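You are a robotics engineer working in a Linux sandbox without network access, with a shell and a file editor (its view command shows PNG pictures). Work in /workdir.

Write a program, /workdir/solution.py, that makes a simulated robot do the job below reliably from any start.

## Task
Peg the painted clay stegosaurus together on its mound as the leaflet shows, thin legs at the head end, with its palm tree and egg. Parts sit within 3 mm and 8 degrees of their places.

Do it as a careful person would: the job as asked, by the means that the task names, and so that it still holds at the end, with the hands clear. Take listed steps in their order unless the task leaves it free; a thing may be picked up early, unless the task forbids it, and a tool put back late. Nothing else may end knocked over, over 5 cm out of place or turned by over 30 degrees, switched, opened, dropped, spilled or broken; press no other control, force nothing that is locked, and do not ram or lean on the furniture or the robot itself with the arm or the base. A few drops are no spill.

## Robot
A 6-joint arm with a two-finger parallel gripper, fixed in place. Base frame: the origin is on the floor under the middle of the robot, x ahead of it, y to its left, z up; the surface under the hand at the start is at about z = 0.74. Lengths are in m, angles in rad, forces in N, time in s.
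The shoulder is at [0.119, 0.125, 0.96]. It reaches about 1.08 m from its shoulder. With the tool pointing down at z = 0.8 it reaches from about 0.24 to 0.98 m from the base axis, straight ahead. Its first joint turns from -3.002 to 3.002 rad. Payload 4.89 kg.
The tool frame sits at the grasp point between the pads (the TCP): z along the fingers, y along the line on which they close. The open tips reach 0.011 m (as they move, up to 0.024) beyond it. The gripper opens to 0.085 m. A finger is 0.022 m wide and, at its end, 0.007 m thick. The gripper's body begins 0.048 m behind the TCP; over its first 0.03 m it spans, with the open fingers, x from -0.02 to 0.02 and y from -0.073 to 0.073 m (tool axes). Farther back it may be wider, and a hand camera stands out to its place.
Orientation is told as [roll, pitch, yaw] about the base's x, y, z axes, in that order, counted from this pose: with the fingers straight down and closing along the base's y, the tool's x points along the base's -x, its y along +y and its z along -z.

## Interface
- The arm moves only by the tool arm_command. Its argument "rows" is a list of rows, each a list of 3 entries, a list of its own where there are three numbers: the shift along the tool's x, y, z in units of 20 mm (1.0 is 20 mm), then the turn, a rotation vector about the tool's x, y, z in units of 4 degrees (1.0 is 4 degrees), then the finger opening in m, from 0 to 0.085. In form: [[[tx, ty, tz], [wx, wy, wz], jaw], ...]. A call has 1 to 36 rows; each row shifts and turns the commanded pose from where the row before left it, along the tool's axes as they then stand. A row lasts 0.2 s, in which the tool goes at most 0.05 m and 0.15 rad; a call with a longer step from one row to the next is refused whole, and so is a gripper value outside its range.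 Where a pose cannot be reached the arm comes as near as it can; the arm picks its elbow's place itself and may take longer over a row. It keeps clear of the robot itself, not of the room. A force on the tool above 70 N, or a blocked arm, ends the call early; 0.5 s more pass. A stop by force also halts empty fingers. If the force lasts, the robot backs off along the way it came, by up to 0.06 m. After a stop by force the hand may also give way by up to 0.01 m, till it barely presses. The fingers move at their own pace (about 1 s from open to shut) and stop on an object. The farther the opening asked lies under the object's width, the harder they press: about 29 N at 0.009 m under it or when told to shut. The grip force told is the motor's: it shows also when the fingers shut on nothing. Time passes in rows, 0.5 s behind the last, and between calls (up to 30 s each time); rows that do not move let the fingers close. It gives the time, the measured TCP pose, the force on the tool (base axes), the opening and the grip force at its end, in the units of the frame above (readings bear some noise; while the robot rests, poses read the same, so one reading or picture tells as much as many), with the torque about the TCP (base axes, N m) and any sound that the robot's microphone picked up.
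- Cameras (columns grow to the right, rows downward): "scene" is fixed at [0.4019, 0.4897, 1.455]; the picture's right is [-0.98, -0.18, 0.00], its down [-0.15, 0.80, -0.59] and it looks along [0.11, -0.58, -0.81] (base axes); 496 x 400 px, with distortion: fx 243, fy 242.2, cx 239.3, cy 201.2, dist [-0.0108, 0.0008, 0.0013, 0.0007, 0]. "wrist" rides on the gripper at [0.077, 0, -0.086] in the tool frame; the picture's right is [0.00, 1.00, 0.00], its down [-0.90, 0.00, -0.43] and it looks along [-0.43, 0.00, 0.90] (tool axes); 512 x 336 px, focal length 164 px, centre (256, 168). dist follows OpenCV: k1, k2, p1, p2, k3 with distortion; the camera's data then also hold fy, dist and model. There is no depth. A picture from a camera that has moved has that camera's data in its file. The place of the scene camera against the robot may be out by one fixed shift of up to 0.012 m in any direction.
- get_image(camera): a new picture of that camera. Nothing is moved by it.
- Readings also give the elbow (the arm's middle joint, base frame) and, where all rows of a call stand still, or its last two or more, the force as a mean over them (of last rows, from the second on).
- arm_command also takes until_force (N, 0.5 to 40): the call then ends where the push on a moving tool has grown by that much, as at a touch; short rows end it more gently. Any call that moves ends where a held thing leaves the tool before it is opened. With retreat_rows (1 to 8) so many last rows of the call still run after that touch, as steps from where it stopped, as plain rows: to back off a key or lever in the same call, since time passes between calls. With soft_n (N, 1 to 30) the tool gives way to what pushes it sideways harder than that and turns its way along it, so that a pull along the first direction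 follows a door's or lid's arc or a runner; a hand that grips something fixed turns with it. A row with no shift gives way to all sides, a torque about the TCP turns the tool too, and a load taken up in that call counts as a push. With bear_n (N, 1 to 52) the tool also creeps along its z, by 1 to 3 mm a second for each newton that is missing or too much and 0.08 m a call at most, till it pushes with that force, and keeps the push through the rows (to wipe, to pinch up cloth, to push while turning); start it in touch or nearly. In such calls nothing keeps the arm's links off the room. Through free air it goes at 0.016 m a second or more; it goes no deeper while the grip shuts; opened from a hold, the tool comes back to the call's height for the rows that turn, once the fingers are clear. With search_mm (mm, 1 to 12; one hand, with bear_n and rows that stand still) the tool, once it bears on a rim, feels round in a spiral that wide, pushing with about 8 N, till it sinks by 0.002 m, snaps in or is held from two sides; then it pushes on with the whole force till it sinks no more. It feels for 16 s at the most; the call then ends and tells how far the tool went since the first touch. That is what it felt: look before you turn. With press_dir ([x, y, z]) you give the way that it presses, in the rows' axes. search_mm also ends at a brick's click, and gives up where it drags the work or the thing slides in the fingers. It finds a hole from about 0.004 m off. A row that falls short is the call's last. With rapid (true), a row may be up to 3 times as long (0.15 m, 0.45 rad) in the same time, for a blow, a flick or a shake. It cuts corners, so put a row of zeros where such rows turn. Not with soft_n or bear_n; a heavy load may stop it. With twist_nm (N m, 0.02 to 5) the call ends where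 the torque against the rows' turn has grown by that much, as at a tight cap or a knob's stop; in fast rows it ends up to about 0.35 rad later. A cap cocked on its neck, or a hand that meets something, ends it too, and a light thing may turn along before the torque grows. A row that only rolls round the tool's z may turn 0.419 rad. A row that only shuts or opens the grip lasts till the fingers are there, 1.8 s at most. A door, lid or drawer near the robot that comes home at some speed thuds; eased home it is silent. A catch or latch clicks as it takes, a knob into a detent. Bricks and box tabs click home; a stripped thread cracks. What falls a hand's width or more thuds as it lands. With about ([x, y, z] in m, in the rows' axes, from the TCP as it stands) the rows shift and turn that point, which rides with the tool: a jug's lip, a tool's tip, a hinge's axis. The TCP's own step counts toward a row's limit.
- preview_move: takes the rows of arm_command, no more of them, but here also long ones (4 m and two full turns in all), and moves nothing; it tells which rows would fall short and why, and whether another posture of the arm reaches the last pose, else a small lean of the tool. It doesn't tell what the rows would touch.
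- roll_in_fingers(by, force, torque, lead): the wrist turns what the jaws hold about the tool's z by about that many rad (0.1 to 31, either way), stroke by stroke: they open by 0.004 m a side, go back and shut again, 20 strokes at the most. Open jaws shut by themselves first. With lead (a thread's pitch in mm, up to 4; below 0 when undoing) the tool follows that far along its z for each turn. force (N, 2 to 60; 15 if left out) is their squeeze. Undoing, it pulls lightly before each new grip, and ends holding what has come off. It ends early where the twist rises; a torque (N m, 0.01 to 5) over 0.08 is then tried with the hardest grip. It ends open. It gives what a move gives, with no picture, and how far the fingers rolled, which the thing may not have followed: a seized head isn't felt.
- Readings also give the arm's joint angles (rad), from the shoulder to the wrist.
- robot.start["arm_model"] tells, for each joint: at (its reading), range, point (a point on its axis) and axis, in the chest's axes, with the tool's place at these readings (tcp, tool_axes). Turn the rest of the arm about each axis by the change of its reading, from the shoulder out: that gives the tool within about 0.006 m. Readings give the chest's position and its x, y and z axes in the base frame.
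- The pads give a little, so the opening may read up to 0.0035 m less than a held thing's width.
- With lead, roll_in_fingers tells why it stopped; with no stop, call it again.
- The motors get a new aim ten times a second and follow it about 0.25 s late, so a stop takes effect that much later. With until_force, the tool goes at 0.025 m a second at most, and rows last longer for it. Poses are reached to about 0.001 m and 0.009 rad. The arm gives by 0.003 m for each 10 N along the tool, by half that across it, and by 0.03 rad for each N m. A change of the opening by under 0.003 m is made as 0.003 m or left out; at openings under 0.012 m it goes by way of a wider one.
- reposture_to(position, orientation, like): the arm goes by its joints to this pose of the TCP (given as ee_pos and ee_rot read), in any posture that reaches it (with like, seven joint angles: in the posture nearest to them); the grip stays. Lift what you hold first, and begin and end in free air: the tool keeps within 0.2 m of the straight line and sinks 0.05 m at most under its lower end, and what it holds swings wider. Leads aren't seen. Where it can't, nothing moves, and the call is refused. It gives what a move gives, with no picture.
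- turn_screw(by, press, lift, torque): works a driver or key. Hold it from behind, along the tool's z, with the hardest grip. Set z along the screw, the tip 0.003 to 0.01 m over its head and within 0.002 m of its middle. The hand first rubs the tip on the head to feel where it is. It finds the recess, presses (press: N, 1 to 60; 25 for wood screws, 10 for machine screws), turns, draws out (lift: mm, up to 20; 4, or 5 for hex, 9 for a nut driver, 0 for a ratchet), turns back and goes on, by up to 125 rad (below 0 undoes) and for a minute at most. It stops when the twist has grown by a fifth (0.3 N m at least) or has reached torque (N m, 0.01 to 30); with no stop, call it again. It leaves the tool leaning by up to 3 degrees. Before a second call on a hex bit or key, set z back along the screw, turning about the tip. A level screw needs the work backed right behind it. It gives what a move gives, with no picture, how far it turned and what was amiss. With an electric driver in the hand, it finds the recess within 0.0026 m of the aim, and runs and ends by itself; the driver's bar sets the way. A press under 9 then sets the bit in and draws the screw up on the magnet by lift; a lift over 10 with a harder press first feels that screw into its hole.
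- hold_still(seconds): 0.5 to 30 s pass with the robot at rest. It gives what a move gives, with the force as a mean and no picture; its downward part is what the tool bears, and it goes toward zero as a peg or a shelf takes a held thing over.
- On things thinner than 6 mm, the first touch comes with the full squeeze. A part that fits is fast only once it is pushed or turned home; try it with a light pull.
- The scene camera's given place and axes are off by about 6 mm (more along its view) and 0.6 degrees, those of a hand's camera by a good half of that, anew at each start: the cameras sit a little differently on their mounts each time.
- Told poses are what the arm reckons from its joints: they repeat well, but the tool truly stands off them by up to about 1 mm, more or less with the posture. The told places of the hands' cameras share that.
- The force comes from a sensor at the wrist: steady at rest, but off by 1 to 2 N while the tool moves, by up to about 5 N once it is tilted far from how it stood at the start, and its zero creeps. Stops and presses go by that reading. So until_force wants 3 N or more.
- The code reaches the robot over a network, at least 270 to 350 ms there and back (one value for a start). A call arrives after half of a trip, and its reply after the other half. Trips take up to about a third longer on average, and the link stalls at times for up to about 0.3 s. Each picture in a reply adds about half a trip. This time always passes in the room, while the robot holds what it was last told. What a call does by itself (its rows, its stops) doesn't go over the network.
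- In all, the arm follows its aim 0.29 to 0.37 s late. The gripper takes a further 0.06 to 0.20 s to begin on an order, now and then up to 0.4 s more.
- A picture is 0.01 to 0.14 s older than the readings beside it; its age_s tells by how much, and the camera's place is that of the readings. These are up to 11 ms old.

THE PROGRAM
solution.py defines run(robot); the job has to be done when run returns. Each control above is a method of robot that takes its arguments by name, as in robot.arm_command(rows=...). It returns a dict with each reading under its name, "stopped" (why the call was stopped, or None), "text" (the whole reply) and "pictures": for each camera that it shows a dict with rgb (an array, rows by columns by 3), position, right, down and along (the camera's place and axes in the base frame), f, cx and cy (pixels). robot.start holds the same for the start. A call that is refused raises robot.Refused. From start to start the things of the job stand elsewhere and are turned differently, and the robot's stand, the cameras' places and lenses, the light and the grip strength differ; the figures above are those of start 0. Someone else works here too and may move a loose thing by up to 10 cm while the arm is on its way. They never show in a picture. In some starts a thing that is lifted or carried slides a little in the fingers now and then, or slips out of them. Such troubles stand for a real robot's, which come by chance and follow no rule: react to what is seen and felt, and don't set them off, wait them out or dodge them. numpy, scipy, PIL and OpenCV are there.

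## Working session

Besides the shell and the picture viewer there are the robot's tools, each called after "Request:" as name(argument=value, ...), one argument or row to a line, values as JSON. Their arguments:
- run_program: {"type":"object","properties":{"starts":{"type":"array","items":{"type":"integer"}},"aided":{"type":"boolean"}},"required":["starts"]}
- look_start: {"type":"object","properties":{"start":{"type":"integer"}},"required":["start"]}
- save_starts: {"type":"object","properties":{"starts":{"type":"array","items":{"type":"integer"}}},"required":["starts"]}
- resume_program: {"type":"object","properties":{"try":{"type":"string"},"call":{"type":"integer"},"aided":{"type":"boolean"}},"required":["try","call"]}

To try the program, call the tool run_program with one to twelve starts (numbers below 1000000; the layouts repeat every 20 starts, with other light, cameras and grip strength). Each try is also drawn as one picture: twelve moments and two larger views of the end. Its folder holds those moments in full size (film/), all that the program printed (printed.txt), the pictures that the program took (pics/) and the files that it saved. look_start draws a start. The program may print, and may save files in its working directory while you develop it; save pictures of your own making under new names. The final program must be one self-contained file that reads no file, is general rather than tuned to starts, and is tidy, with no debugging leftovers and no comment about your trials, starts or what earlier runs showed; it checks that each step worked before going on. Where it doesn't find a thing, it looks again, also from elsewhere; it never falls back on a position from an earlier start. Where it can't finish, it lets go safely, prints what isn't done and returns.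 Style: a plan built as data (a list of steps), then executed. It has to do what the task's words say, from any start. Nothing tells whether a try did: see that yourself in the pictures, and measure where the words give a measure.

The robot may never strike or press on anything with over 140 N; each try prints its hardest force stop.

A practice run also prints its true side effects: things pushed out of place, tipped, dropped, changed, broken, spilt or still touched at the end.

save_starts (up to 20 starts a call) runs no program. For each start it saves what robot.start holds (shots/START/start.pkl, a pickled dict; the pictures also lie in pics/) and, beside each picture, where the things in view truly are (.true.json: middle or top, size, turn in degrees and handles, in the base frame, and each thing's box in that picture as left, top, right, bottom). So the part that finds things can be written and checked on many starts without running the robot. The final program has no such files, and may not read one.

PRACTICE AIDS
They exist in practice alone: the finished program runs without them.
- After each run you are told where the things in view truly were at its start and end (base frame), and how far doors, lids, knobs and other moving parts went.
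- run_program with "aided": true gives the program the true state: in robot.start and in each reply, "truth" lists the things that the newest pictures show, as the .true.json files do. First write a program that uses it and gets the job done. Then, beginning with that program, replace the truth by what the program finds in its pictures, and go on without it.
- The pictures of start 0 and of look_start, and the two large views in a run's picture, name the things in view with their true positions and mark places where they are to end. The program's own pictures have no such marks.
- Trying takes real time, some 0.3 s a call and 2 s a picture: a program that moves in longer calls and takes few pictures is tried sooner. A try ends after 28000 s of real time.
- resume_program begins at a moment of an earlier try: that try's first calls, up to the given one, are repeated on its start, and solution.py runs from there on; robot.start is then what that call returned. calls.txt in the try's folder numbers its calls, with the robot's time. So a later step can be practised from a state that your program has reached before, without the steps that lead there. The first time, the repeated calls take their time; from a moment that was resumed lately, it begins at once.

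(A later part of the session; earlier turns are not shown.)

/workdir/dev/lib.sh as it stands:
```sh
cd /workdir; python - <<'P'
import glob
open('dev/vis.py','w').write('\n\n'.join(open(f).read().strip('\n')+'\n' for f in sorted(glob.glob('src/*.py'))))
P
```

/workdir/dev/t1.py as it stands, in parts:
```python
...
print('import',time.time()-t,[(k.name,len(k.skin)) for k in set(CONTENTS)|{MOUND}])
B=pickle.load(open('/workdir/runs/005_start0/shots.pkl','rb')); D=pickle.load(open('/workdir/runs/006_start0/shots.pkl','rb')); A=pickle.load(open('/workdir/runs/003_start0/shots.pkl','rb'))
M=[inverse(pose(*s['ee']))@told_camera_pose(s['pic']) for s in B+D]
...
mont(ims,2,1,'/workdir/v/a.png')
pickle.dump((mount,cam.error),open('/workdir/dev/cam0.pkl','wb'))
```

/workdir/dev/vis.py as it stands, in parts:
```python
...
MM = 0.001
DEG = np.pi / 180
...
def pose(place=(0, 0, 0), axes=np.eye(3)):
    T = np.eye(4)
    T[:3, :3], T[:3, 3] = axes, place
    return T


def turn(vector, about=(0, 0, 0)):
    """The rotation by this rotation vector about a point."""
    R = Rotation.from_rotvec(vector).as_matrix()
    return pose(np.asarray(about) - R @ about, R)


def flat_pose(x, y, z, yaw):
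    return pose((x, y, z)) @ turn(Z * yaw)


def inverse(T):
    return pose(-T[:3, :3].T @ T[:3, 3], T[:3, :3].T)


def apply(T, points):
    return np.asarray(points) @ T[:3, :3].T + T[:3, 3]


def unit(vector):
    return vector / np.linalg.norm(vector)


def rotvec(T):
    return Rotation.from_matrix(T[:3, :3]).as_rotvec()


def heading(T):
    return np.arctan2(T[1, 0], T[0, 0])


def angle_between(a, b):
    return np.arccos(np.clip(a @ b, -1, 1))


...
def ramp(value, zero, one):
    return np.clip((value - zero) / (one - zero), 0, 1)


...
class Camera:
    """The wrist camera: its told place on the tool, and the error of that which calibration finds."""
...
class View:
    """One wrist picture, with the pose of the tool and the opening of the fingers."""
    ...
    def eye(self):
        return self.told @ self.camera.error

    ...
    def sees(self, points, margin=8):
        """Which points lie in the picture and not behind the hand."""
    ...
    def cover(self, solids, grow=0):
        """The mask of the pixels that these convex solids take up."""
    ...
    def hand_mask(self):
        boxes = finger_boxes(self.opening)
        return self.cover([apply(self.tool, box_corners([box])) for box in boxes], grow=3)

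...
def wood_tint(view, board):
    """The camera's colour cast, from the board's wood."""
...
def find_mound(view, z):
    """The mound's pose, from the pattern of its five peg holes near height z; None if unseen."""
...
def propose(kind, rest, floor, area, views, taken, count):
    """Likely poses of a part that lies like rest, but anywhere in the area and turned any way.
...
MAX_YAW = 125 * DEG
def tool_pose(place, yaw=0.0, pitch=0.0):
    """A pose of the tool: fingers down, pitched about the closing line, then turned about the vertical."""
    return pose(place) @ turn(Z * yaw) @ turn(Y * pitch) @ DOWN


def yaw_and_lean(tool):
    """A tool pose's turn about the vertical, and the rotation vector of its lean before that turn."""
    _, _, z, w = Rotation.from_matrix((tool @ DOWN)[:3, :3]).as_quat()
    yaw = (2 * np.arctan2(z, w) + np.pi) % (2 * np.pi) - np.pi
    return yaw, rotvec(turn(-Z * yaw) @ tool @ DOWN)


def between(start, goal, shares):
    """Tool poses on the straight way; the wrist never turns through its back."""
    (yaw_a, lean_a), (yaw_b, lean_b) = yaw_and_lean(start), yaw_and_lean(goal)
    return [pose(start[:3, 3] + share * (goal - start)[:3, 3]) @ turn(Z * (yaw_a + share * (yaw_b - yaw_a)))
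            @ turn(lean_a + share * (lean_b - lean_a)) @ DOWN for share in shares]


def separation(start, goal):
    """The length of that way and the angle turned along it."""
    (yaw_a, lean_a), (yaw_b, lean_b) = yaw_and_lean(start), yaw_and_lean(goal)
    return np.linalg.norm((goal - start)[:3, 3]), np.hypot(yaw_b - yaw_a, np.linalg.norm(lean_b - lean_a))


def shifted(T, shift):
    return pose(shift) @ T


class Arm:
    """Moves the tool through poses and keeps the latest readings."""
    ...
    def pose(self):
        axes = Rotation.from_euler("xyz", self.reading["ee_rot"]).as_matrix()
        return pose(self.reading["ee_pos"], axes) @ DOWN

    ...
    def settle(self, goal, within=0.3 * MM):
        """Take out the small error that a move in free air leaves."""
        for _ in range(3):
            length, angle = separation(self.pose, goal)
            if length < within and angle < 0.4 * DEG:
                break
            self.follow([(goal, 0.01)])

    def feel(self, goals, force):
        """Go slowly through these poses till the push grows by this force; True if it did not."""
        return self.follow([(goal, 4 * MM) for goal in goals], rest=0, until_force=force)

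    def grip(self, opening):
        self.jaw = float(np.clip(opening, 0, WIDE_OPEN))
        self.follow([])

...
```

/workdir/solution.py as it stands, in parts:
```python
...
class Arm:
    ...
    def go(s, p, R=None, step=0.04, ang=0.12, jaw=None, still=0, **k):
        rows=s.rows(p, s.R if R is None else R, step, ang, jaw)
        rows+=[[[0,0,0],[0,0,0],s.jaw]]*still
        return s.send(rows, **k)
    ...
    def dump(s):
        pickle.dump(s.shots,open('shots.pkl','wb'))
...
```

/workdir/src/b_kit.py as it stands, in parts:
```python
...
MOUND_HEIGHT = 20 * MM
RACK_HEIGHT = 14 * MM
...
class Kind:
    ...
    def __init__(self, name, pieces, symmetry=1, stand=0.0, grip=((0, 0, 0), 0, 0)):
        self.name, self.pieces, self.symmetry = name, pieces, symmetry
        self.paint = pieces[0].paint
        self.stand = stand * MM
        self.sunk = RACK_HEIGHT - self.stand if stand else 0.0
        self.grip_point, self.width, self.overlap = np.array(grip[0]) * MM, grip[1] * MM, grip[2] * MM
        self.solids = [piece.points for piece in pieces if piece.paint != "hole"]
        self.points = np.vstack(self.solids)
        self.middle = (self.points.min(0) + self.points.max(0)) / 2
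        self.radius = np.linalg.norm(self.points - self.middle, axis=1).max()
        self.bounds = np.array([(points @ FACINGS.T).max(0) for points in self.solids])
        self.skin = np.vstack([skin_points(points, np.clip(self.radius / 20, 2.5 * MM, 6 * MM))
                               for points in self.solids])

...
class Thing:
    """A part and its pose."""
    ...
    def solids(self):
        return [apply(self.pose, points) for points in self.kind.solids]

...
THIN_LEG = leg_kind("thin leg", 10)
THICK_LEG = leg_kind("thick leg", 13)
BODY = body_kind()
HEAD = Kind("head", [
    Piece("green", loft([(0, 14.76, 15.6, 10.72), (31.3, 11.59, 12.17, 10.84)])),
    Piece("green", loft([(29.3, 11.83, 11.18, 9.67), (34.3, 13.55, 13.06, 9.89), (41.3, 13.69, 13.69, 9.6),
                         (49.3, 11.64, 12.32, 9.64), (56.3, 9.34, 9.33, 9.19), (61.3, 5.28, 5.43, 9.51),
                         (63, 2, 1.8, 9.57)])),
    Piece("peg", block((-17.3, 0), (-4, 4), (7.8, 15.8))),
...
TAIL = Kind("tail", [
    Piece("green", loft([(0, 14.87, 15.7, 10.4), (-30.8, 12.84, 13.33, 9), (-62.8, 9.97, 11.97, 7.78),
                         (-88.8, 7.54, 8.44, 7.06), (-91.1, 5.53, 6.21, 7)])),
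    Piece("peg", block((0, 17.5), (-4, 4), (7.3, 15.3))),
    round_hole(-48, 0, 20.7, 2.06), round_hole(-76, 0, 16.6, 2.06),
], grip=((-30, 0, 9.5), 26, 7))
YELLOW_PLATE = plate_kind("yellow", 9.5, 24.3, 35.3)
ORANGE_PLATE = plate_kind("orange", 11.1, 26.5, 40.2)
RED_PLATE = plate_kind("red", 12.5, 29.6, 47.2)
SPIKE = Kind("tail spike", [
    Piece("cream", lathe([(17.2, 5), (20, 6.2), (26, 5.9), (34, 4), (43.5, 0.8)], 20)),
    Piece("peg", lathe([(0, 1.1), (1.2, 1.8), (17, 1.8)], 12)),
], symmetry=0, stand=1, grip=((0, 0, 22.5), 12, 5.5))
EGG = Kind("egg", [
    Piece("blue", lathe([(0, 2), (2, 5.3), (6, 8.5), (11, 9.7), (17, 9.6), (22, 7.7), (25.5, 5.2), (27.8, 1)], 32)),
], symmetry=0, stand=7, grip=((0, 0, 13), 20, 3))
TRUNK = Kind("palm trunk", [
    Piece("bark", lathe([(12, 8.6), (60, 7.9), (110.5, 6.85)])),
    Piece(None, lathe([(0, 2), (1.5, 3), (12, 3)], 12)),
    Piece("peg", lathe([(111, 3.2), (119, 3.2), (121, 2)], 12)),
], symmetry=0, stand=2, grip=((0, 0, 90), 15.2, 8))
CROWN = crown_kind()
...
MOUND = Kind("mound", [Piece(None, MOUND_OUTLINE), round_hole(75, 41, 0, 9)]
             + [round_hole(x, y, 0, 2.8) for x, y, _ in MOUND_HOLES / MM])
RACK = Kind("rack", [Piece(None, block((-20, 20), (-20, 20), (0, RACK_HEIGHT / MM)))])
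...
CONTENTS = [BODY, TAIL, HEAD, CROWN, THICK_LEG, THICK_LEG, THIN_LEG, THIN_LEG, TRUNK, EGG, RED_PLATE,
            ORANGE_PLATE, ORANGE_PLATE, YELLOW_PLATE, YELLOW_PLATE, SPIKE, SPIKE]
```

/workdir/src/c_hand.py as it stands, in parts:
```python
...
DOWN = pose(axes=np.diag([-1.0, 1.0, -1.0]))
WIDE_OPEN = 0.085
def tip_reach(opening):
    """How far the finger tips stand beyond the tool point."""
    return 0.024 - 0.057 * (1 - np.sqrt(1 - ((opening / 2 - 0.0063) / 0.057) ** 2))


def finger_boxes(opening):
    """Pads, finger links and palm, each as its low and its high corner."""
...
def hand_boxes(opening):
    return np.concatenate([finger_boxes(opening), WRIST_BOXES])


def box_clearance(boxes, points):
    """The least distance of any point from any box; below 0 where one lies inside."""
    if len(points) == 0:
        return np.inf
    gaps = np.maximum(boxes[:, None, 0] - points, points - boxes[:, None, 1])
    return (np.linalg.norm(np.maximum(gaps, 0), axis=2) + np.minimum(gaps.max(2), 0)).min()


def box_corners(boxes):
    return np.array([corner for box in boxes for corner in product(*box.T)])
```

View /workdir/v/a.png

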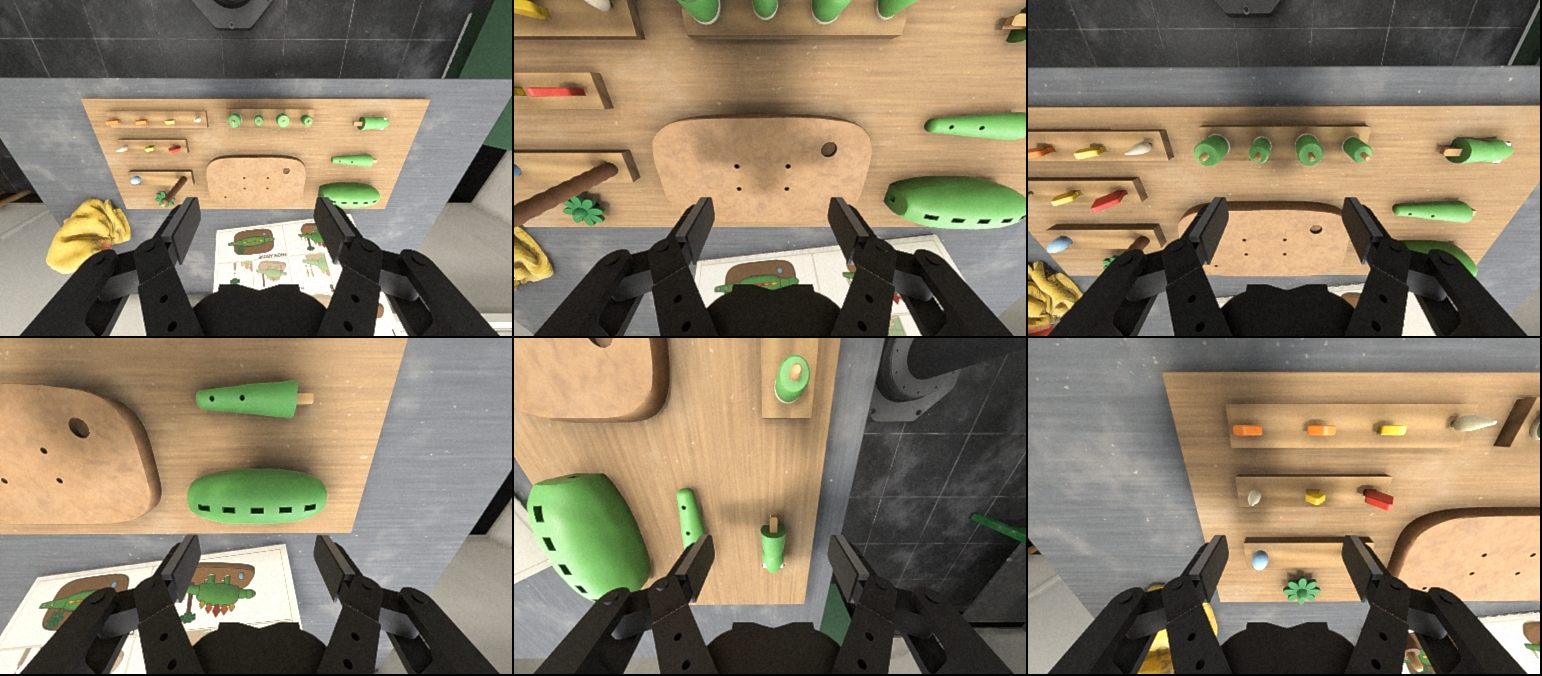

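```bash
cd /workdir && sed -i 's/symmetry=0, stand=7, grip=((0, 0, 13), 20, 3))/symmetry=0, stand=7, grip=((0, 0, 14.5), 20, 4))/' src/b_kit.py && cat > src/f_plan.py <<'E'
# ---------------------------------------------------------------------------------------------
# The plan, in the order of the leaflet
# ---------------------------------------------------------------------------------------------

class Step:
    """Put a part of this kind on its host: seat and way are in the host's frame.

    depth: how far the peg goes in. press: whether the host bears a push once the peg is home.
    """

    def __init__(self, name, kind, host, seat, way=-Z, depth=12.0, press=True):
        self.name, self.kind, self.host, self.way, self.press = name, kind, host, way, press
        self.seat, self.depth = pose(np.array(seat) * MM), depth * MM
        self.level = way[2] == 0
        self.hover = self.depth + (5 if self.level else 14) * MM


PLAN = [
    Step("front right leg", THIN_LEG, "mound", (30, -15.5, -12)),
    Step("hind right leg", THICK_LEG, "mound", (-30, -15.5, -12)),
    Step("front left leg", THIN_LEG, "mound", (30, 15.5, -12)),
    Step("hind left leg", THICK_LEG, "mound", (-30, 15.5, -12)),
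    Step("body", BODY, "mound", (0, 0, 34), depth=10),
    Step("head", HEAD, "body", (71.8, 0, 2.2), way=-X, depth=17.3),
    Step("tail", TAIL, "body", (-71.8, 0, 2.7), way=X, depth=17.5),
    Step("front yellow plate", YELLOW_PLATE, "body", (52, 0, 36), depth=14.4),
    Step("front orange plate", ORANGE_PLATE, "body", (27, 0, 43.2)),
    Step("red plate", RED_PLATE, "body", (0, 0, 45)),
    Step("hind orange plate", ORANGE_PLATE, "body", (-27, 0, 43.2)),
    Step("hind yellow plate", YELLOW_PLATE, "body", (-52, 0, 36), depth=14.4),
    Step("inner tail spike", SPIKE, "tail", (-48, 0, 9.7), depth=11, press=False),
    Step("outer tail spike", SPIKE, "tail", (-76, 0, 5.6), depth=11, press=False),
    Step("egg", EGG, "mound", (75, 41, -7), depth=7),
    Step("palm trunk", TRUNK, "mound", (-82, -43, -12)),
    Step("palm crown", CROWN, "palm trunk", (0, 0, 112), depth=9),
]

# How far a pegged part may stand from where it was last seen: mm along, degrees about its own axes.
PLAY = {MOUND: (1, 1, 0.05, 0.01, 0.01, 0.3), BODY: (1.5, 1, 0.2, 0.4, 0.4, 0.7),
        TAIL: (1.5, 1, 0.4, 1, 1, 1), TRUNK: (0.5, 0.5, 0.2, 1, 1, 0.01)}
E
cat > src/g_scene.py <<'E'
# ---------------------------------------------------------------------------------------------
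# What is known of the table, and what the hand has to keep clear of
# ---------------------------------------------------------------------------------------------

GOOD_SUPPORT = 0.55


class Obstacles:
    """Points on things, and on the ground, which the finger tips may come nearer to."""

    GROUND_ALLOWANCE = 2.5 * MM

    def __init__(self, things, ground, floor):
        self.things, self.ground, self.floor = things, ground, floor

    def gap(self, tool, boxes, held=None):
        """The clearance of the hand, and of what it holds, at this pose."""
        lowest = apply(tool, box_corners(boxes))[:, 2].min()
        if held:
            lowest = min(lowest, apply(tool @ held.pose, held.kind.points)[:, 2].min())
        gaps = [lowest - self.floor + self.GROUND_ALLOWANCE]
        for points, allowance in ((self.things, 0.0), (self.ground, self.GROUND_ALLOWANCE)):
            points = apply(inverse(tool), points[points[:, 2] > lowest - 0.02])
            gaps.append(box_clearance(boxes, points) + allowance)
            if held:
                gaps.append(held.kind.gap(apply(inverse(held.pose), points)) + allowance)
        return min(gaps)


class Scene:
    """The board, the loose parts with their racks, and the parts that are in place, by name."""

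    def __init__(self, board):
        self.board, self.loose, self.racks, self.placed = board, [], [], {}

    @property
    def floor(self):
        return self.board.frame[2, 3]

    def things(self, but=()):
        return [thing for thing in self.loose + list(self.placed.values()) if thing not in but]

    def parts(self, but=()):
        return [thing for thing in self.things(but) if thing.kind is not MOUND]

    def obstacles(self, but=()):
        """Also a leaning fence behind the board, where the leaflet stands."""
        depth, length = self.board.half_size
        fence = apply(self.board.frame, [[depth + 0.02 + 0.4 * z, y, z] for z in np.arange(0, 0.2, 0.01)
                                         for y in np.arange(-length, length, 0.01)])
        skins = [(thing.kind is MOUND or thing.kind is RACK, apply(thing.pose, thing.kind.skin))
                 for thing in self.things(but) + self.racks]
        return Obstacles(np.vstack([fence] + [skin for low, skin in skins if not low]),
                         np.vstack([np.zeros((0, 3))] + [skin for low, skin in skins if low]), self.floor)

    def seat(self, step):
        return self.placed[step.host].pose @ step.seat

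    def measure(self, part, views, slack, reaches=(3, 2, 1.2, 1.2)):
        """Fit a part that stands on the board or in its rack; slack is in mm."""
        spin = 0.01 if part.kind.symmetry == 0 else 2 * slack
        return fit(part.kind, part.pose, views, (slack, slack, 0.2, 0.05, 0.05, spin), reaches=reaches,
                   floor=self.floor + (RACK_HEIGHT if part.kind.stand else 0) + MM, others=self.parts(but=[part]))

    def find(self, kind, views, wanted=1):
        """Up to so many standing parts of this kind that are not known yet, the surest first."""
        known = [points for thing in self.parts() for points in thing.solids()]
        taken = [view.hand_mask() | view.cover(known, grow=1) for view in views]
        rest = pose(Z * (self.floor + kind.stand))
        guesses = propose(kind, rest, self.floor + kind.stand + kind.sunk, self.board, views, taken, wanted + 3)
        if kind.symmetry == 1:
            guesses += [turn(Z * np.pi, apply(T, kind.paint_middle)) @ T for T in guesses]
        fits = []
        for T in guesses:
            middle = apply(T, kind.middle)
            near = sorted((view for view in views if view.sees(middle[None])[0]),
                          key=lambda view: np.linalg.norm(view.eye[:3, 3] - middle))[:3]
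            fits.append(self.measure(Thing(kind, T), near, 4, reaches=(4, 3, 2, 1.2, 1.2)))
        found = []
        for result in sorted(fits, key=lambda result: -result.support):
            part = Thing(kind, result.pose)
            apart = all(other.kind.gap(apply(inverse(other.pose), part.middle[None])) > 2 * MM
                        for other in found + self.parts())
            if result.support > GOOD_SUPPORT and apart and len(found) < wanted:
                found.append(part)
        return found

    def missing(self):
        """The kinds that are not all known, each with the number that lacks."""
        known = [thing.kind for thing in self.things()]
        return [(kind, CONTENTS.count(kind) - known.count(kind)) for kind in dict.fromkeys(CONTENTS)
                if CONTENTS.count(kind) > known.count(kind)]
E
python - <<'E'
s=open('/workdir/src/b_kit.py').read()
s=s.replace('''        self.radius = np''','''        painted = np.vstack([piece.points for piece in pieces if piece.paint == self.paint])
        self.paint_middle = (painted.min(0) + painted.max(0)) / 2
        self.radius = np''')
open('/workdir/src/b_kit.py','w').write(s)
s=open('/workdir/src/c_hand.py').read()
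s=s.replace('''    if len(points) == 0:
        return np.inf
    gaps''','''    points = points[((points > boxes[:, 0].min(0) - 0.02) & (points < boxes[:, 1].max(0) + 0.02)).all(1)]
    if len(points) == 0:
        return 0.02
    gaps''')
open('/workdir/src/c_hand.py','w').write(s)
E
cat > src/h_job.py <<'E'
# ---------------------------------------------------------------------------------------------
# The job
# ---------------------------------------------------------------------------------------------

OVERVIEWS = [(0.65, 0.1, 1.06), (0.72, 0.1, 1.12), (0.55, -0.2, 1.1), (0.55, 0.4, 1.1)]
CEILING = 1.1
TRAVEL_GAP = 12 * MM
WORK_GAP = 4.5 * MM
FAST, CARRY, SLOW = 0.04, 0.03, 0.005
TOUCH = 3.0
TRIES = 4

# Where to try next, in mm across the way in, when a peg meets the rim of its hole.
SEARCH = [(0, 0), (0, 0), (1.4, 0), (-1.4, 0), (0, 1.3), (0, -1.3), (2.8, 0), (-2.8, 0),
          (1.4, 1.3), (-1.4, 1.3), (1.4, -1.3), (-1.4, -1.3)]

# A way to do a step: the tool's pose on the part, the part's turn on its seat, and its skew on entering.
Way = namedtuple("Way", "grasp spin skew")


class Unfinished(Exception):
    """The job cannot go on."""


class Retry(Exception):
    """This try at a step has failed."""


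def at_height(T, z):
    return shifted(T, Z * (z - T[2, 3]))


def pick_opening(kind):
    return min(kind.width + 15 * MM, WIDE_OPEN)


def release_opening(kind):
    return max(kind.width + 8 * MM, 16 * MM)


def rise_over(thing, tool):
    """How far the tool has to rise for the finger tips to clear the thing."""
    tips = apply(tool, box_corners(finger_boxes(thing.kind.width)))[:, 2].min()
    return apply(thing.pose, thing.kind.points)[:, 2].max() - tips + TRAVEL_GAP


def grasps(kind):
    """Poses of the tool on a part, each with a cost: upright and central ones are cheapest."""
    yaws = np.arange(0, 360, {0: 15, 8: 45}.get(kind.symmetry, 180)) * DEG
    pegs = [piece.points.mean(0) for piece in kind.pieces if piece.paint == "peg"]
    for yaw, pitch, slide in product(yaws, (0, -8, 8, -16, 16), (0, -3, 3)):
        grasp = (tool_pose(kind.grip_point, yaw, pitch * DEG)
                 @ pose((slide * MM, 0, kind.overlap - tip_reach(kind.width))))
        peg_hidden = any((peg - kind.grip_point) @ grasp[:3, 0] < -0.02 for peg in pegs)
        yield abs(pitch) / 8 + abs(slide) / 3 + 6 * peg_hidden, grasp


class Job:
    def __init__(self, robot):
        self.arm = Arm(robot)
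        self.scene = None
        self.held = None

    # Moving about

    def travel(self, goal, opening=None, first=()):
        """Go up, across at the lowest clear height, and down; first are legs to begin with."""
        arm = self.arm
        start = first[-1][0] if first else arm.pose
        boxes = hand_boxes(arm.width)
        if opening is not None:
            arm.jaw = opening
            boxes = np.concatenate([boxes, finger_boxes(opening)])
        obstacles = self.scene.obstacles()
        length, angle = separation(start, goal)
        shares = np.linspace(0, 1, int(max(length / 0.01, angle / 0.12)) + 2)
        height = max(start[2, 3], goal[2, 3])
        for share in shares:
            T = between(start, goal, [share])[0]
            while height < CEILING and obstacles.gap(at_height(T, height), boxes, self.held) < TRAVEL_GAP:
                height += 5 * MM
        pace = CARRY if self.held else FAST
        legs = [(at_height(start, height), 0.02), (at_height(goal, height), pace), (goal, 0.015)]
        if not arm.follow(list(first) + legs):
            raise Retry("the arm was stopped on its way")

    def look(self):
        view = self.arm.look()
        if self.held:
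            view.held = [Thing(self.held.kind, view.tool @ self.held.pose)]
        return view

    def look_at(self, point, yaw=0.0, pitch=0.0, distance=0.1):
        """A picture with the point before the open fingers, from farther off if the hand needs the room."""
        obstacles = self.scene.obstacles()
        tool = tool_pose(point, yaw, pitch) @ pose((-0.025, 0, -distance))
        while tool[2, 3] < CEILING and obstacles.gap(tool, hand_boxes(WIDE_OPEN)) < TRAVEL_GAP + 5 * MM:
            tool = tool @ pose(-Z * 0.01)
        self.travel(tool, WIDE_OPEN)
        return self.look()

    # Looking things over

    def scan(self, height):
        """Pictures of the whole board, from this height over it."""
        board = self.scene.board
        ends = np.linspace(-1, 1, 5) * (board.half_size[1] - 0.08)
        places = [apply(board.frame, (0.025, y, height)) for y in ends]
        if np.linalg.norm(places[-1] - self.arm.pose[:3, 3]) < np.linalg.norm(places[0] - self.arm.pose[:3, 3]):
            places.reverse()
        views = []
        for place in places:
            self.travel(tool_pose(place, heading(board.frame)), WIDE_OPEN)
            views.append(self.look())
        return views

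    def find_board(self):
        self.arm.jaw = WIDE_OPEN
        for place in OVERVIEWS:
            self.arm.follow([(at_height(self.arm.pose, place[2]), FAST), (tool_pose(place), FAST)])
            view = self.look()
            board = find_board(view)
            if board:
                self.arm.camera.tint = wood_tint(view, board)
                return board
        raise Unfinished("the board was not found")

    def survey(self):
        """Find the board, the mound and the parts, and calibrate the camera on the mound."""
        scene = self.scene = Scene(self.find_board())
        views = []
        for height in (0.19, 0.16, 0.23):
            views += self.scan(height)
            sightings = [(find_mound(view, scene.floor + MOUND_HEIGHT), view) for view in views]
            sightings = [(T, view) for T, view in sightings if T is not None]
            if sightings:
                break
        else:
            raise Unfinished("the mound was not found")
        T, _ = min(sightings, key=lambda item: np.linalg.norm(item[0][:3, 3] - item[1].eye[:3, 3]))
        mound = scene.placed["mound"] = Thing(MOUND, T)
        self.add_parts(views)
        least = 0.05 if not scene.missing() else 0.15
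        across = heading(scene.board.frame)
        close = [self.look_at(mound.pose[:3, 3], across + yaw * DEG, pitch * DEG, least + more)
                 for yaw, pitch, more in [(90, 0, 0), (90, -20, 0.06), (0, -25, 0.04), (0, 0, 0),
                                          (-90, -20, 0.06), (-90, 0, 0)]]
        T, misfit = calibrate(self.arm.camera, close + views, mound.pose)
        if misfit > 0.5:
            raise Unfinished("the camera could not be calibrated")
        mound.pose = T
        scene.board.frame[2, 3] = T[2, 3] - MOUND_HEIGHT
        scene.loose, scene.racks = [], []
        self.add_parts(views + close)

    def add_parts(self, views):
        scene = self.scene
        for kind, wanted in scene.missing():
            for part in scene.find(kind, views, wanted):
                scene.loose.append(part)
                if kind.stand:
                    scene.racks.append(Thing(RACK, flat_pose(*part.pose[:2, 3], scene.floor,
                                                             heading(scene.board.frame))))

    def seek(self, kind, near=None):
        """Look for a part that is not where it was: around that place first, then all over."""
        scene = self.scene

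        def lacking():
            return kind in dict(scene.missing())

        if near is not None:
            self.add_parts([self.look_at(near + side * Y, distance=0.16) for side in (-0.04, 0.04)])
        for height in (0.19, 0.16):
            if lacking():
                self.add_parts(self.scan(height))
        if lacking():
            raise Unfinished(f"a {kind.name} was not found")

    # One step

    def entry(self, step, way, left):
        """The part's pose on its way in, with this much left to go."""
        seat = self.scene.seat(step)
        tip = step.kind.points[(step.kind.points @ step.way).argmax()] * abs(step.way)
        skew = way.skew * ramp(left, step.depth - 7 * MM, step.depth - 2 * MM)
        return seat @ pose(-step.way * left) @ turn(Z * skew, tip) @ turn(Z * way.spin)

    def choose_skew(self, step):
        """The least skew with which a part passes its neighbours on a level way in."""
        if not step.level:
            return 0.0
        points = self.scene.obstacles(but=[self.scene.placed[step.host]]).things

        def gap(skew):
            poses = [self.entry(step, Way(None, 0.0, skew), left) for left in np.linspace(0, step.hover, 10)]
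            return min(min(step.kind.gap(apply(inverse(T), points)) for T in poses), 3 * MM)

        return max(np.array([0, 3, -3, 5, -5, 7, -7]) * DEG, key=gap)

    def choose_way(self, step, part):
        """The cheapest grasp that leaves the hand room both where the part is and where it goes."""
        kind, scene = step.kind, self.scene
        obstacles, seat = scene.obstacles(but=[part]), scene.seat(step)
        turned = heading(part.pose) - heading(seat)
        if kind.symmetry:
            spins = np.arange(kind.symmetry) * 2 * np.pi / kind.symmetry
        else:
            spins = turned + np.arange(4) * np.pi / 2
        options = []
        for (cost, grasp), spin in product(grasps(kind), spins):
            there, here = seat @ turn(Z * spin) @ grasp, part.pose @ grasp
            yaws = np.array([yaw_and_lean(here)[0], yaw_and_lean(there)[0]])
            if abs(yaws).max() < MAX_YAW:
                cost += 3 * abs(yaws[0] - yaws[1]) + 0.3 * abs(yaws[1]) + 0.01 * yaws[1]
                options.append((cost, grasp, spin, here, there))
        best = (-np.inf, None)
        for _, grasp, spin, here, there in sorted(options, key=lambda option: option[0])[:400]:
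            gap = obstacles.gap(there, hand_boxes(release_opening(kind)))
            if gap > best[0]:
                gap = min(gap, obstacles.gap(here, hand_boxes(pick_opening(kind))))
            if gap > best[0]:
                best = (gap, Way(grasp, spin, 0.0))
            if gap > WORK_GAP:
                break
        if best[0] < 0:
            raise Unfinished(f"there is no room for the hand at the {step.name}")
        return best[1]._replace(skew=self.choose_skew(step))

    def remeasure(self, part, views):
        """Measure a loose part anew; if it is no longer there, look for it and start the try again."""
        result = self.scene.measure(part, views, 2)
        if result.support < GOOD_SUPPORT:
            self.scene.loose.remove(part)
            self.arm.follow([(shifted(self.arm.pose, Z * rise_over(part, self.arm.pose)), 0.015)])
            self.seek(part.kind, part.middle)
            raise Retry(f"the {part.kind.name} had moved")
        part.pose = result.pose

    def pick(self, part, way):
        """Take the part; gives the first leg of the way up."""
        arm, kind = self.arm, part.kind
        rise = Z * rise_over(part, part.pose @ way.grasp)
        self.travel(shifted(part.pose @ way.grasp, rise), pick_opening(kind))
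        views = [self.look()]
        self.remeasure(part, views)
        target = part.pose @ way.grasp
        if not arm.feel([shifted(target, rise - Z * 5 * MM), target], TOUCH + 1):
            arm.follow([(shifted(arm.pose, rise), 0.015)])
            raise Retry(f"the fingers met something beside the {kind.name}")
        self.remeasure(part, views + [self.look()])
        arm.settle(part.pose @ way.grasp)
        in_hand = inverse(arm.pose) @ part.pose
        arm.grip(kind.width - 10 * MM)
        if not self.grips(kind):
            arm.grip(pick_opening(kind))
            arm.follow([(shifted(arm.pose, rise), 0.015)])
            raise Retry(f"the fingers missed the {kind.name}")
        in_hand[1, 3] -= apply(in_hand, kind.grip_point)[1]
        self.scene.loose.remove(part)
        self.held = Thing(kind, in_hand)
        return shifted(arm.pose, Z * (kind.sunk + 4 * MM)), SLOW

    def grips(self, kind):
        return abs(self.arm.width - kind.width) < 3.5 * MM

    def check_hold(self):
        if not self.grips(self.held.kind):
            kind, place = self.held.kind, self.arm.pose[:3, 3]
            self.held = None
            self.seek(kind, np.r_[place[:2], self.scene.floor + MOUND_HEIGHT])
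            raise Retry(f"the {kind.name} slipped out")

    def sight(self, step):
        """Measure the part in the hand and its host, in one picture."""
        held, host = self.held, self.scene.placed[step.host]
        view = self.arm.look()
        result = fit(held.kind, held.pose, [view], (0.5, 0.15, 0.5, 0.3, 3, 0.3), in_hand=True,
                     frame=pose(apply(held.pose, held.kind.grip_point)))
        if result.support > 0.4:
            held.pose = result.pose
        view.held = [Thing(held.kind, view.tool @ held.pose)]
        result = fit(host.kind, host.pose, [view], PLAY[host.kind], frame=host.pose,
                     others=self.scene.parts(but=[host]))
        if result.support > 0.4:
            host.pose = result.pose

    def push_in(self, step, way, offset):
        """One go at the hole, from the hovering pose; True once the part is home."""
        arm, host = self.arm, self.scene.placed[step.host]
        inward = host.pose[:3, :3] @ step.way
        first = Z if step.level else unit(np.cross(arm.pose[:3, 1], inward))
        shift = (offset[0] * first + offset[1] * np.cross(inward, first)) * MM

        def tool(left):
            return shifted(self.entry(step, way, left), shift) @ inverse(self.held.pose)

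        def left_to_go():
            return (tool(0) - arm.pose)[:3, 3] @ inward

        mouth, bite = step.depth + 2 * MM, step.depth - 4.5 * MM
        arm.feel([tool(step.hover - MM), tool(mouth)], TOUCH)
        if left_to_go() < mouth + 1.5 * MM:
            arm.settle(tool(mouth))
            free = arm.force
            arm.feel([tool(step.depth - 2 * MM), tool(bite)], TOUCH)
            if left_to_go() < bite + 1.5 * MM and (free - arm.force) @ inward < (2.5 if step.press else 1.0):
                beyond = (2.5 * MM if step.level else 1.5 * MM) if step.press else 0.0
                arm.feel([tool(min(step.depth - 7 * MM, bite)), tool(-beyond)], TOUCH)
                if left_to_go() < 2 * MM and (step.press or (free - arm.force) @ inward < 1.0):
                    if left_to_go() < -0.5 * MM and step.level:
                        arm.follow([(tool(0), SLOW)])
                    return True
        stops = [left for left in (step.depth - 7 * MM, step.depth - 2 * MM) if left > left_to_go()]
        arm.follow([(tool(left), SLOW) for left in stops + [step.hover]])
        return False

    def place(self, step, way, lift):
        arm = self.arm
        self.travel(self.entry(step, way, step.hover) @ inverse(self.held.pose), first=[lift])
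        for offset in SEARCH:
            self.check_hold()
            self.sight(step)
            if self.push_in(step, way, offset):
                break
        else:
            raise Unfinished(f"the {step.name} would not go in")
        part = Thing(step.kind, self.entry(step, way, 0))
        self.scene.placed[step.name], self.held = part, None
        arm.grip(release_opening(step.kind))
        arm.follow([(shifted(arm.pose, Z * rise_over(part, arm.pose)), 0.012)])
        if not self.sits(step, [self.look()]):
            del self.scene.placed[step.name]
            self.seek(step.kind, part.middle)
            raise Retry(f"the {step.name} did not stay")

    def sits(self, step, views):
        """Whether the pictures show the part on its seat."""
        part = self.scene.placed[step.name]
        spread = (1.5, 1.5, 0.5, 2, 2, 2 if part.kind.symmetry else 0.01)
        result = fit(part.kind, part.pose, views, spread, frame=part.pose, others=self.scene.parts(but=[part]))
        seat = self.scene.seat(step)
        if (result.support < 0.4 or np.linalg.norm((result.pose - seat)[:3, 3]) > 3 * MM
                or angle_between(result.pose[:3, 2], seat[:3, 2]) > 8 * DEG):
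            return False
        part.pose = result.pose
        return True

    def carry_out(self, step):
        scene = self.scene
        for _ in range(TRIES):
            try:
                if not any(part.kind is step.kind for part in scene.loose):
                    self.seek(step.kind)
                part = min((part for part in scene.loose if part.kind is step.kind),
                           key=lambda part: np.linalg.norm(part.middle - scene.seat(step)[:3, 3]))
                way = self.choose_way(step, part)
                self.place(step, way, self.pick(part, way))
                return
            except Retry as trouble:
                print(f"{step.name}: {trouble}; trying again")
        raise Unfinished(f"the {step.name} could not be put in place")

    def withdraw(self):
        self.arm.follow([(at_height(self.arm.pose, max(self.arm.pose[2, 3], 1.0)), 0.02)])


def run(robot):
    job = Job(robot)
    try:
        job.survey()
        for step in PLAN:
            job.carry_out(step)
    except Unfinished as trouble:
        print(f"Stopped: {trouble}.")
    job.withdraw()
    undone = [step.name for step in PLAN if not job.scene or step.name not in job.scene.placed]
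    print("Not done: " + ", ".join(undone) if undone else "The stegosaurus is complete.")
E
cat > dev/hooks.py <<'E'


# ======================= dev hooks (never in the final program) =======================
import pickle, time, sys, traceback
np.set_printoptions(precision=2, suppress=True, linewidth=220)
LOG = open('log.txt', 'w'); SHOTS = []; ST = {'job': None, 'step': ''}
def log(*a):
    print(*a, file=LOG); LOG.flush()
_print = print
def print(*a, **k):
    _print(*a, **k)
    if not k: log('PRINT', *a)
def ps(T):
    return '%s rv%s' % (np.round(T[:3, 3] * 1e3, 1), np.round(rotvec(T) / DEG, 1))
def now():
    return '%6.1f' % ST['job'].arm.reading['time']
_fit = fit
def fit(kind, guess, views, spread, *a, **k):
    r = _fit(kind, guess, views, spread, *a, **k)
    who = [f.name for f in traceback.extract_stack()[-4:-1]]
    if 'find' not in who or r.support > .4:
        c = kind.grip_point
        log('   fit', who[-2:], kind.name, 'hand' if k.get('in_hand') else '', 'v', [v.n for v in views], 'sup %.2f n %d err %.2f' % r[1:],
            'd', np.round((apply(r.pose, c) - apply(guess, c)) * 1e3, 2), np.round(rotvec(r.pose @ inverse(guess)) / DEG, 1), 'at', np.round(apply(r.pose, kind.middle) * 1e3, 1), 'hd %.1f' % (heading(r.pose) / DEG))
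    return r
_look = Arm.look
def look(self):
    got = self.robot.get_image(camera='wrist'); pic = got['pictures']['wrist']
    v = View(pic, self.camera, self.width); v.n = len(SHOTS); j = ST['job']
    sc = j.scene
    SHOTS.append(dict(pic=pic, w=self.width, ee=self.pose, step=ST['step'], who=[f.name for f in traceback.extract_stack()[-4:-1]], truth=got.get('truth'), time=self.reading['time'],
        held=j.held and (j.held.kind.name, j.held.pose.copy()), cam=(self.camera.mount, self.camera.error, self.camera.tint),
        scene=sc and dict(board=(sc.board.frame.copy(), sc.board.half_size), loose=[(t.kind.name, t.pose.copy()) for t in sc.loose], placed={n: (t.kind.name, t.pose.copy()) for n, t in sc.placed.items()})))
    tr = ''
    if got.get('truth') and ST['step']:
        key = ST['kind'].name.split()[-1]; p = self.pose[:3, 3]
        c = [t for t in got['truth'] if key in t['name']]
        if c:
            t = min(c, key=lambda t: np.linalg.norm(np.array(t['centre']) - p)); tr = 'TRUTH %s %s yaw %s tilt %s' % (t['name'], t['centre'], t['yaw'], t['tilt'])
    log(now(), 'look', v.n, tr)
    return v
Arm.look = look
_follow = Arm.follow
def follow(self, legs, rest=1, **o):
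    ok = _follow(self, legs, rest, **o); who = [f.name for f in traceback.extract_stack()[-3:-1]]
    y, l = yaw_and_lean(self.pose)
    log(now(), '/'.join(who), np.round(self.pose[:3, 3] * 1e3, 1), 'yaw %.0f' % (y / DEG), 'lean', np.round(l[:2] / DEG, 1), 'e', np.round((self.pose - legs[-1][0])[:3, 3] * 1e3, 1) if legs else '', 'F', self.force, 'w %.1f' % (self.width * 1e3),
        '' if ok else 'STOP ' + self.reading['stopped'][:60], self.reading.get('sound') or self.reading.get('sounds') or '')
    return ok
Arm.follow = follow
_carry = Job.carry_out
def carry_out(self, step):
    ST['step'] = step.name; ST['kind'] = step.kind; log('=====', step.name, 'cpu %.1f' % time.process_time())
    if step.name == STOP_AT: raise Unfinished('dev stop')
    _carry(self, step)
Job.carry_out = carry_out
_init = Job.__init__
def init(self, robot):
    ST['job'] = self; _init(self, robot)
Job.__init__ = init
_cal = calibrate
def calibrate(camera, views, mound):
    T, e = _cal(camera, views, mound)
    log('calibrated', None if T is None else ps(T), e, ps(camera.error), 'tint', camera.tint); return T, e
_way = Job.choose_way
def choose_way(self, step, part):
    w = _way(self, step, part); log('   way', ps(w.grasp @ DOWN), 'spin %.0f skew %.0f' % (w.spin / DEG, w.skew / DEG)); return w
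Job.choose_way = choose_way
_run = run
def run(robot):
    try:
        _run(robot)
    except Exception:
        log(traceback.format_exc()); _print(traceback.format_exc())
    finally:
        log('cpu %.1f' % time.process_time())
        pickle.dump(SHOTS, open('shots.pkl', 'wb'))
E
cat > dev/build.sh <<'E'
# usage: build.sh final | build.sh dev [stop step name]
cd /workdir; bash dev/lib.sh; cp dev/vis.py solution.py
if [ "$1" = dev ]; then cat dev/hooks.py >> solution.py; echo "STOP_AT = '$2'" >> solution.py; fi
python -m py_compile solution.py && wc -l solution.py
E
bash dev/build.sh dev "front right leg"
cd dev; cat > t2.py <<'E'
import pickle,time,sys
from vis import *
import vis
np.set_printoptions(precision=4,suppress=True,linewidth=200)
A=pickle.load(open('/workdir/runs/003_start0/shots.pkl','rb'))
mount,err=pickle.load(open('cam0.pkl','rb')); cam=Camera(mount)
V=[View(s['pic'],cam,.085) for s in A]
b=find_board(V[0]); cam.tint=wood_tint(V[0],b)
sc=Scene(b); views=[V[i] for i in (0,9,12,18,20)]
_f=vis.fit
def f(kind,*a,**k):
    r=_f(kind,*a,**k); print('    ',kind.name,apply(r.pose,kind.middle),'%.0f'%(heading(r.pose)/DEG),np.round(r[1:],2)); return r
vis.fit=f
for kind,n in sc.missing():
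    t=time.time(); r=sc.find(kind,views,n); sc.loose+=r; print(kind.name,n,[p.middle for p in r],'%.2f s'%(time.time()-t))
E
python t2.py
```

```text
1404 solution.py
     body [0.7747 0.3661 0.7803] 90 [  0.94 388.     0.34]
     body [0.7747 0.366  0.7803] 90 [  0.94 388.     0.34]
     body [0.7747 0.3661 0.7803] 90 [  0.94 388.     0.34]
     body [0.7736 0.3393 0.7805] 86 [  0.43 394.     0.41]
body 1 [array([0.7747, 0.3661, 0.7803])] 0.42 s
     tail [0.68   0.3641 0.7651] 90 [  0.97 360.     0.35]
     tail [0.68   0.3642 0.7651] 90 [  0.97 361.     0.36]
     tail [0.6812 0.3506 0.7652] -81 [  0.5  347.     0.57]
     tail [0.5908 0.3872 0.765 ] -90 [  0.38 204.     0.49]
     tail [0.6812 0.3505 0.7652] -81 [  0.47 345.     0.56]
     tail [0.6802 0.3657 0.7651] -100 [  0.39 350.     0.47]
     tail [0.6801 0.3641 0.7651] 90 [  0.97 360.     0.35]
     tail [0.5909 0.3932 0.765 ] 99 [  0.29 223.     0.49]
tail 1 [array([0.68  , 0.3641, 0.7651])] 0.70 s
     head [0.5901 0.3777 0.7651] 90 [  0.84 160.     0.51]
     head [0.5904 0.3823 0.7651] -87 [  0.47 180.     0.53]
     head [0.5908 0.3709 0.7651] 89 [  0.5  157.     0.48]
     head [0.5872 0.406  0.7651] -77 [  0.41 169.     0.49]
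     head [0.5904 0.3824 0.7651] -87 [  0.48 181.     0.53]
     head [0.5901 0.3776 0.7651] 90 [  0.83 160.     0.51]
     head [0.5905 0.373  0.7651] -90 [  0.44 175.     0.46]
     head [0.5901 0.3779 0.7651] 90 [  0.84 160.     0.52]
head 1 [array([0.5901, 0.3779, 0.7651])] 0.45 s
     palm crown [ 0.7959 -0.1292  0.7651] 0 [  0.8  206.     0.41]
     palm crown [ 0.7904 -0.1442  0.7651] 0 [  0.23 210.     0.51]
     palm crown [0.5843 0.1914 0.765 ] 17 [  0.12 295.     0.55]
     palm crown [0.593  0.1723 0.7651] 26 [  0.11 308.     0.56]
palm crown 1 [array([ 0.7959, -0.1292,  0.7651])] 0.60 s
     thick leg [0.5801 0.0762 0.7819] -0 [ 0.95 83.    0.39]
     thick leg [0.5801 0.1763 0.7818] 0 [ 0.95 86.    0.4 ]
     thick leg [0.5774 0.2231 0.782 ] -0 [ 0.24 85.    0.61]
     thick leg [0.5776 0.1253 0.782 ] 0 [ 0.24 85.    0.53]
     thick leg [0.5727 0.0876 0.782 ] 0 [ 0.22 83.    0.52]
thick leg 2 [array([0.5801, 0.1763, 0.7818]), array([0.5801, 0.0762, 0.7819])] 0.19 s
     thin leg [0.5799 0.2262 0.7819] -0 [ 0.86 70.    0.4 ]
     thin leg [0.5804 0.1262 0.7819] 0 [ 0.93 67.    0.33]
thin leg 2 [array([0.5804, 0.1262, 0.7819]), array([0.5799, 0.2262, 0.7819])] 0.12 s
     palm trunk [ 0.7295 -0.064   0.8145] -0 [ 0.87 97.    0.26]
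     palm trunk [ 0.7296 -0.064   0.8145] -0 [ 0.87 97.    0.24]
palm trunk 1 [array([ 0.7295, -0.064 ,  0.8145])] 0.24 s
     egg [ 0.7303 -0.1841  0.7733] -0 [ 0.83 84.    0.35]
egg 1 [array([ 0.7303, -0.1841,  0.7733])] 0.09 s
     red plate [ 0.645  -0.0639  0.7776] 90 [  0.96 141.     0.41]
     red plate [ 0.645  -0.0639  0.7776] 90 [  0.96 141.     0.42]
     red plate [ 0.645  -0.064   0.7776] 91 [  0.96 141.     0.41]
red plate 1 [array([ 0.645 , -0.0639,  0.7776])] 0.25 s
     orange plate [ 0.5845 -0.1837  0.7742] 89 [ 0.82 74.    0.42]
     orange plate [ 0.5844 -0.1239  0.7741] 91 [  0.78 103.     0.51]
     orange plate [ 0.582  -0.1078  0.7741] 99 [  0.29 118.     0.56]
     orange plate [ 0.5811 -0.162   0.7741] 107 [ 0.12 74.    0.18]
     orange plate [ 0.5844 -0.1882  0.7741] 87 [ 0.57 88.    0.47]
orange plate 2 [array([ 0.5845, -0.1837,  0.7742]), array([ 0.5844, -0.1239,  0.7741])] 0.32 s
     yellow plate [ 0.6451 -0.1238  0.7714] 90 [  0.86 102.     0.48]
     yellow plate [ 0.585  -0.064   0.7716] 90 [  0.62 117.     0.39]
     yellow plate [ 0.8335 -0.2656  0.7717] -7 [ 0.49 71.    0.43]
yellow plate 2 [array([ 0.6451, -0.1238,  0.7714]), array([ 0.585 , -0.064 ,  0.7716])] 0.27 s
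     tail spike [ 0.6452 -0.1841  0.7747] 0 [ 0.78 76.    0.37]
     tail spike [ 0.58   -0.0041  0.7748] 0 [  0.79 118.     0.29]
     tail spike [0.8146 0.4392 0.7747] -0 [ 0.16 33.    0.65]
     tail spike [0.822  0.0304 0.7748] -0 [ 0.07 29.    0.67]
     tail spike [ 0.8115 -0.227   0.7747] -0 [ 0.16 63.    0.59]
tail spike 2 [array([ 0.58  , -0.0041,  0.7748]), array([ 0.6452, -0.1841,  0.7747])] 0.27 s
```

```bash
cd /workdir && bash dev/build.sh dev
```

```text
1404 solution.py
```

Request:
run_program(
  starts=[0],
  aided=true,
)

```text
start 0: the program ran to its end; ended at 311 s after 176 calls; force stops 0; side effects: st leg1 is still touched; picture: runs/007_start0/film.png
truly, at the start (base frame, m): thin green leg middle [0.578, 0.225, 0.782], turned -90.0 degrees; thin green leg middle [0.578, 0.125, 0.782], turned -90.0 degrees; thick green leg middle [0.578, 0.075, 0.782], turned -90.0 degrees; thick green leg middle [0.578, 0.175, 0.782], turned -90.0 degrees; green dinosaur body middle [0.773, 0.365, 0.78], turned -90.0 degrees; green dinosaur head middle [0.588, 0.378, 0.765], turned -90.0 degrees; green dinosaur tail middle [0.678, 0.363, 0.764], turned -90.0 degrees; yellow back plate middle [0.583, -0.065, 0.771], turned -90.0 degrees; orange back plate middle [0.583, -0.185, 0.774], turned -90.0 degrees; red back plate middle [0.643, -0.065, 0.778], turned -90.0 degrees; orange back plate middle [0.583, -0.125, 0.774], turned -90.0 degrees; yellow back plate middle [0.643, -0.125, 0.771], turned -90.0 degrees; cream tail spike middle [0.643, -0.185, 0.774], turned -90.0 degrees; brown palm trunk middle [0.728, -0.065, 0.814], turned -90.0 degrees; green palm crown middle [0.793, -0.13, 0.765], turned -90.0 degrees; blue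 clay egg middle [0.728, -0.185, 0.772], turned -90.0 degrees
truly, at the end (base frame, m): thin green leg middle [0.726, 0.146, 0.987], turned -92.0 degrees; thin green leg middle [0.753, 0.15, 0.788], turned -90.0 degrees; thick green leg middle [0.753, 0.091, 0.788], turned -83.0 degrees; thick green leg middle [0.578, 0.175, 0.782], turned -90.0 degrees; green dinosaur body middle [0.773, 0.365, 0.78], turned -90.0 degrees; green dinosaur head middle [0.588, 0.378, 0.765], turned -90.0 degrees; green dinosaur tail middle [0.678, 0.363, 0.764], turned -90.0 degrees; yellow back plate middle [0.583, -0.065, 0.771], turned -90.0 degrees; orange back plate middle [0.583, -0.185, 0.774], turned -90.0 degrees; red back plate middle [0.643, -0.065, 0.778], turned -90.0 degrees; orange back plate middle [0.583, -0.125, 0.774], turned -90.0 degrees; yellow back plate middle [0.643, -0.125, 0.771], turned -90.0 degrees; cream tail spike middle [0.643, -0.185, 0.774], turned -90.0 degrees; cream tail spike middle [0.578, -0.005, 0.774], turned -90.0 degrees; brown palm trunk middle [0.728, -0.065, 0.814], turned -90.0 degrees; green palm crown middle [0.793, -0.13, 0.765], turned -90.0 degrees
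Stopped: the front left leg would not go in.
Not done: front left leg, hind left leg, body, head, tail, front yellow plate, front orange plate, red plate, hind orange plate, hind yellow plate, inner tail spike, outer tail spike, egg, palm trunk, palm crown
```

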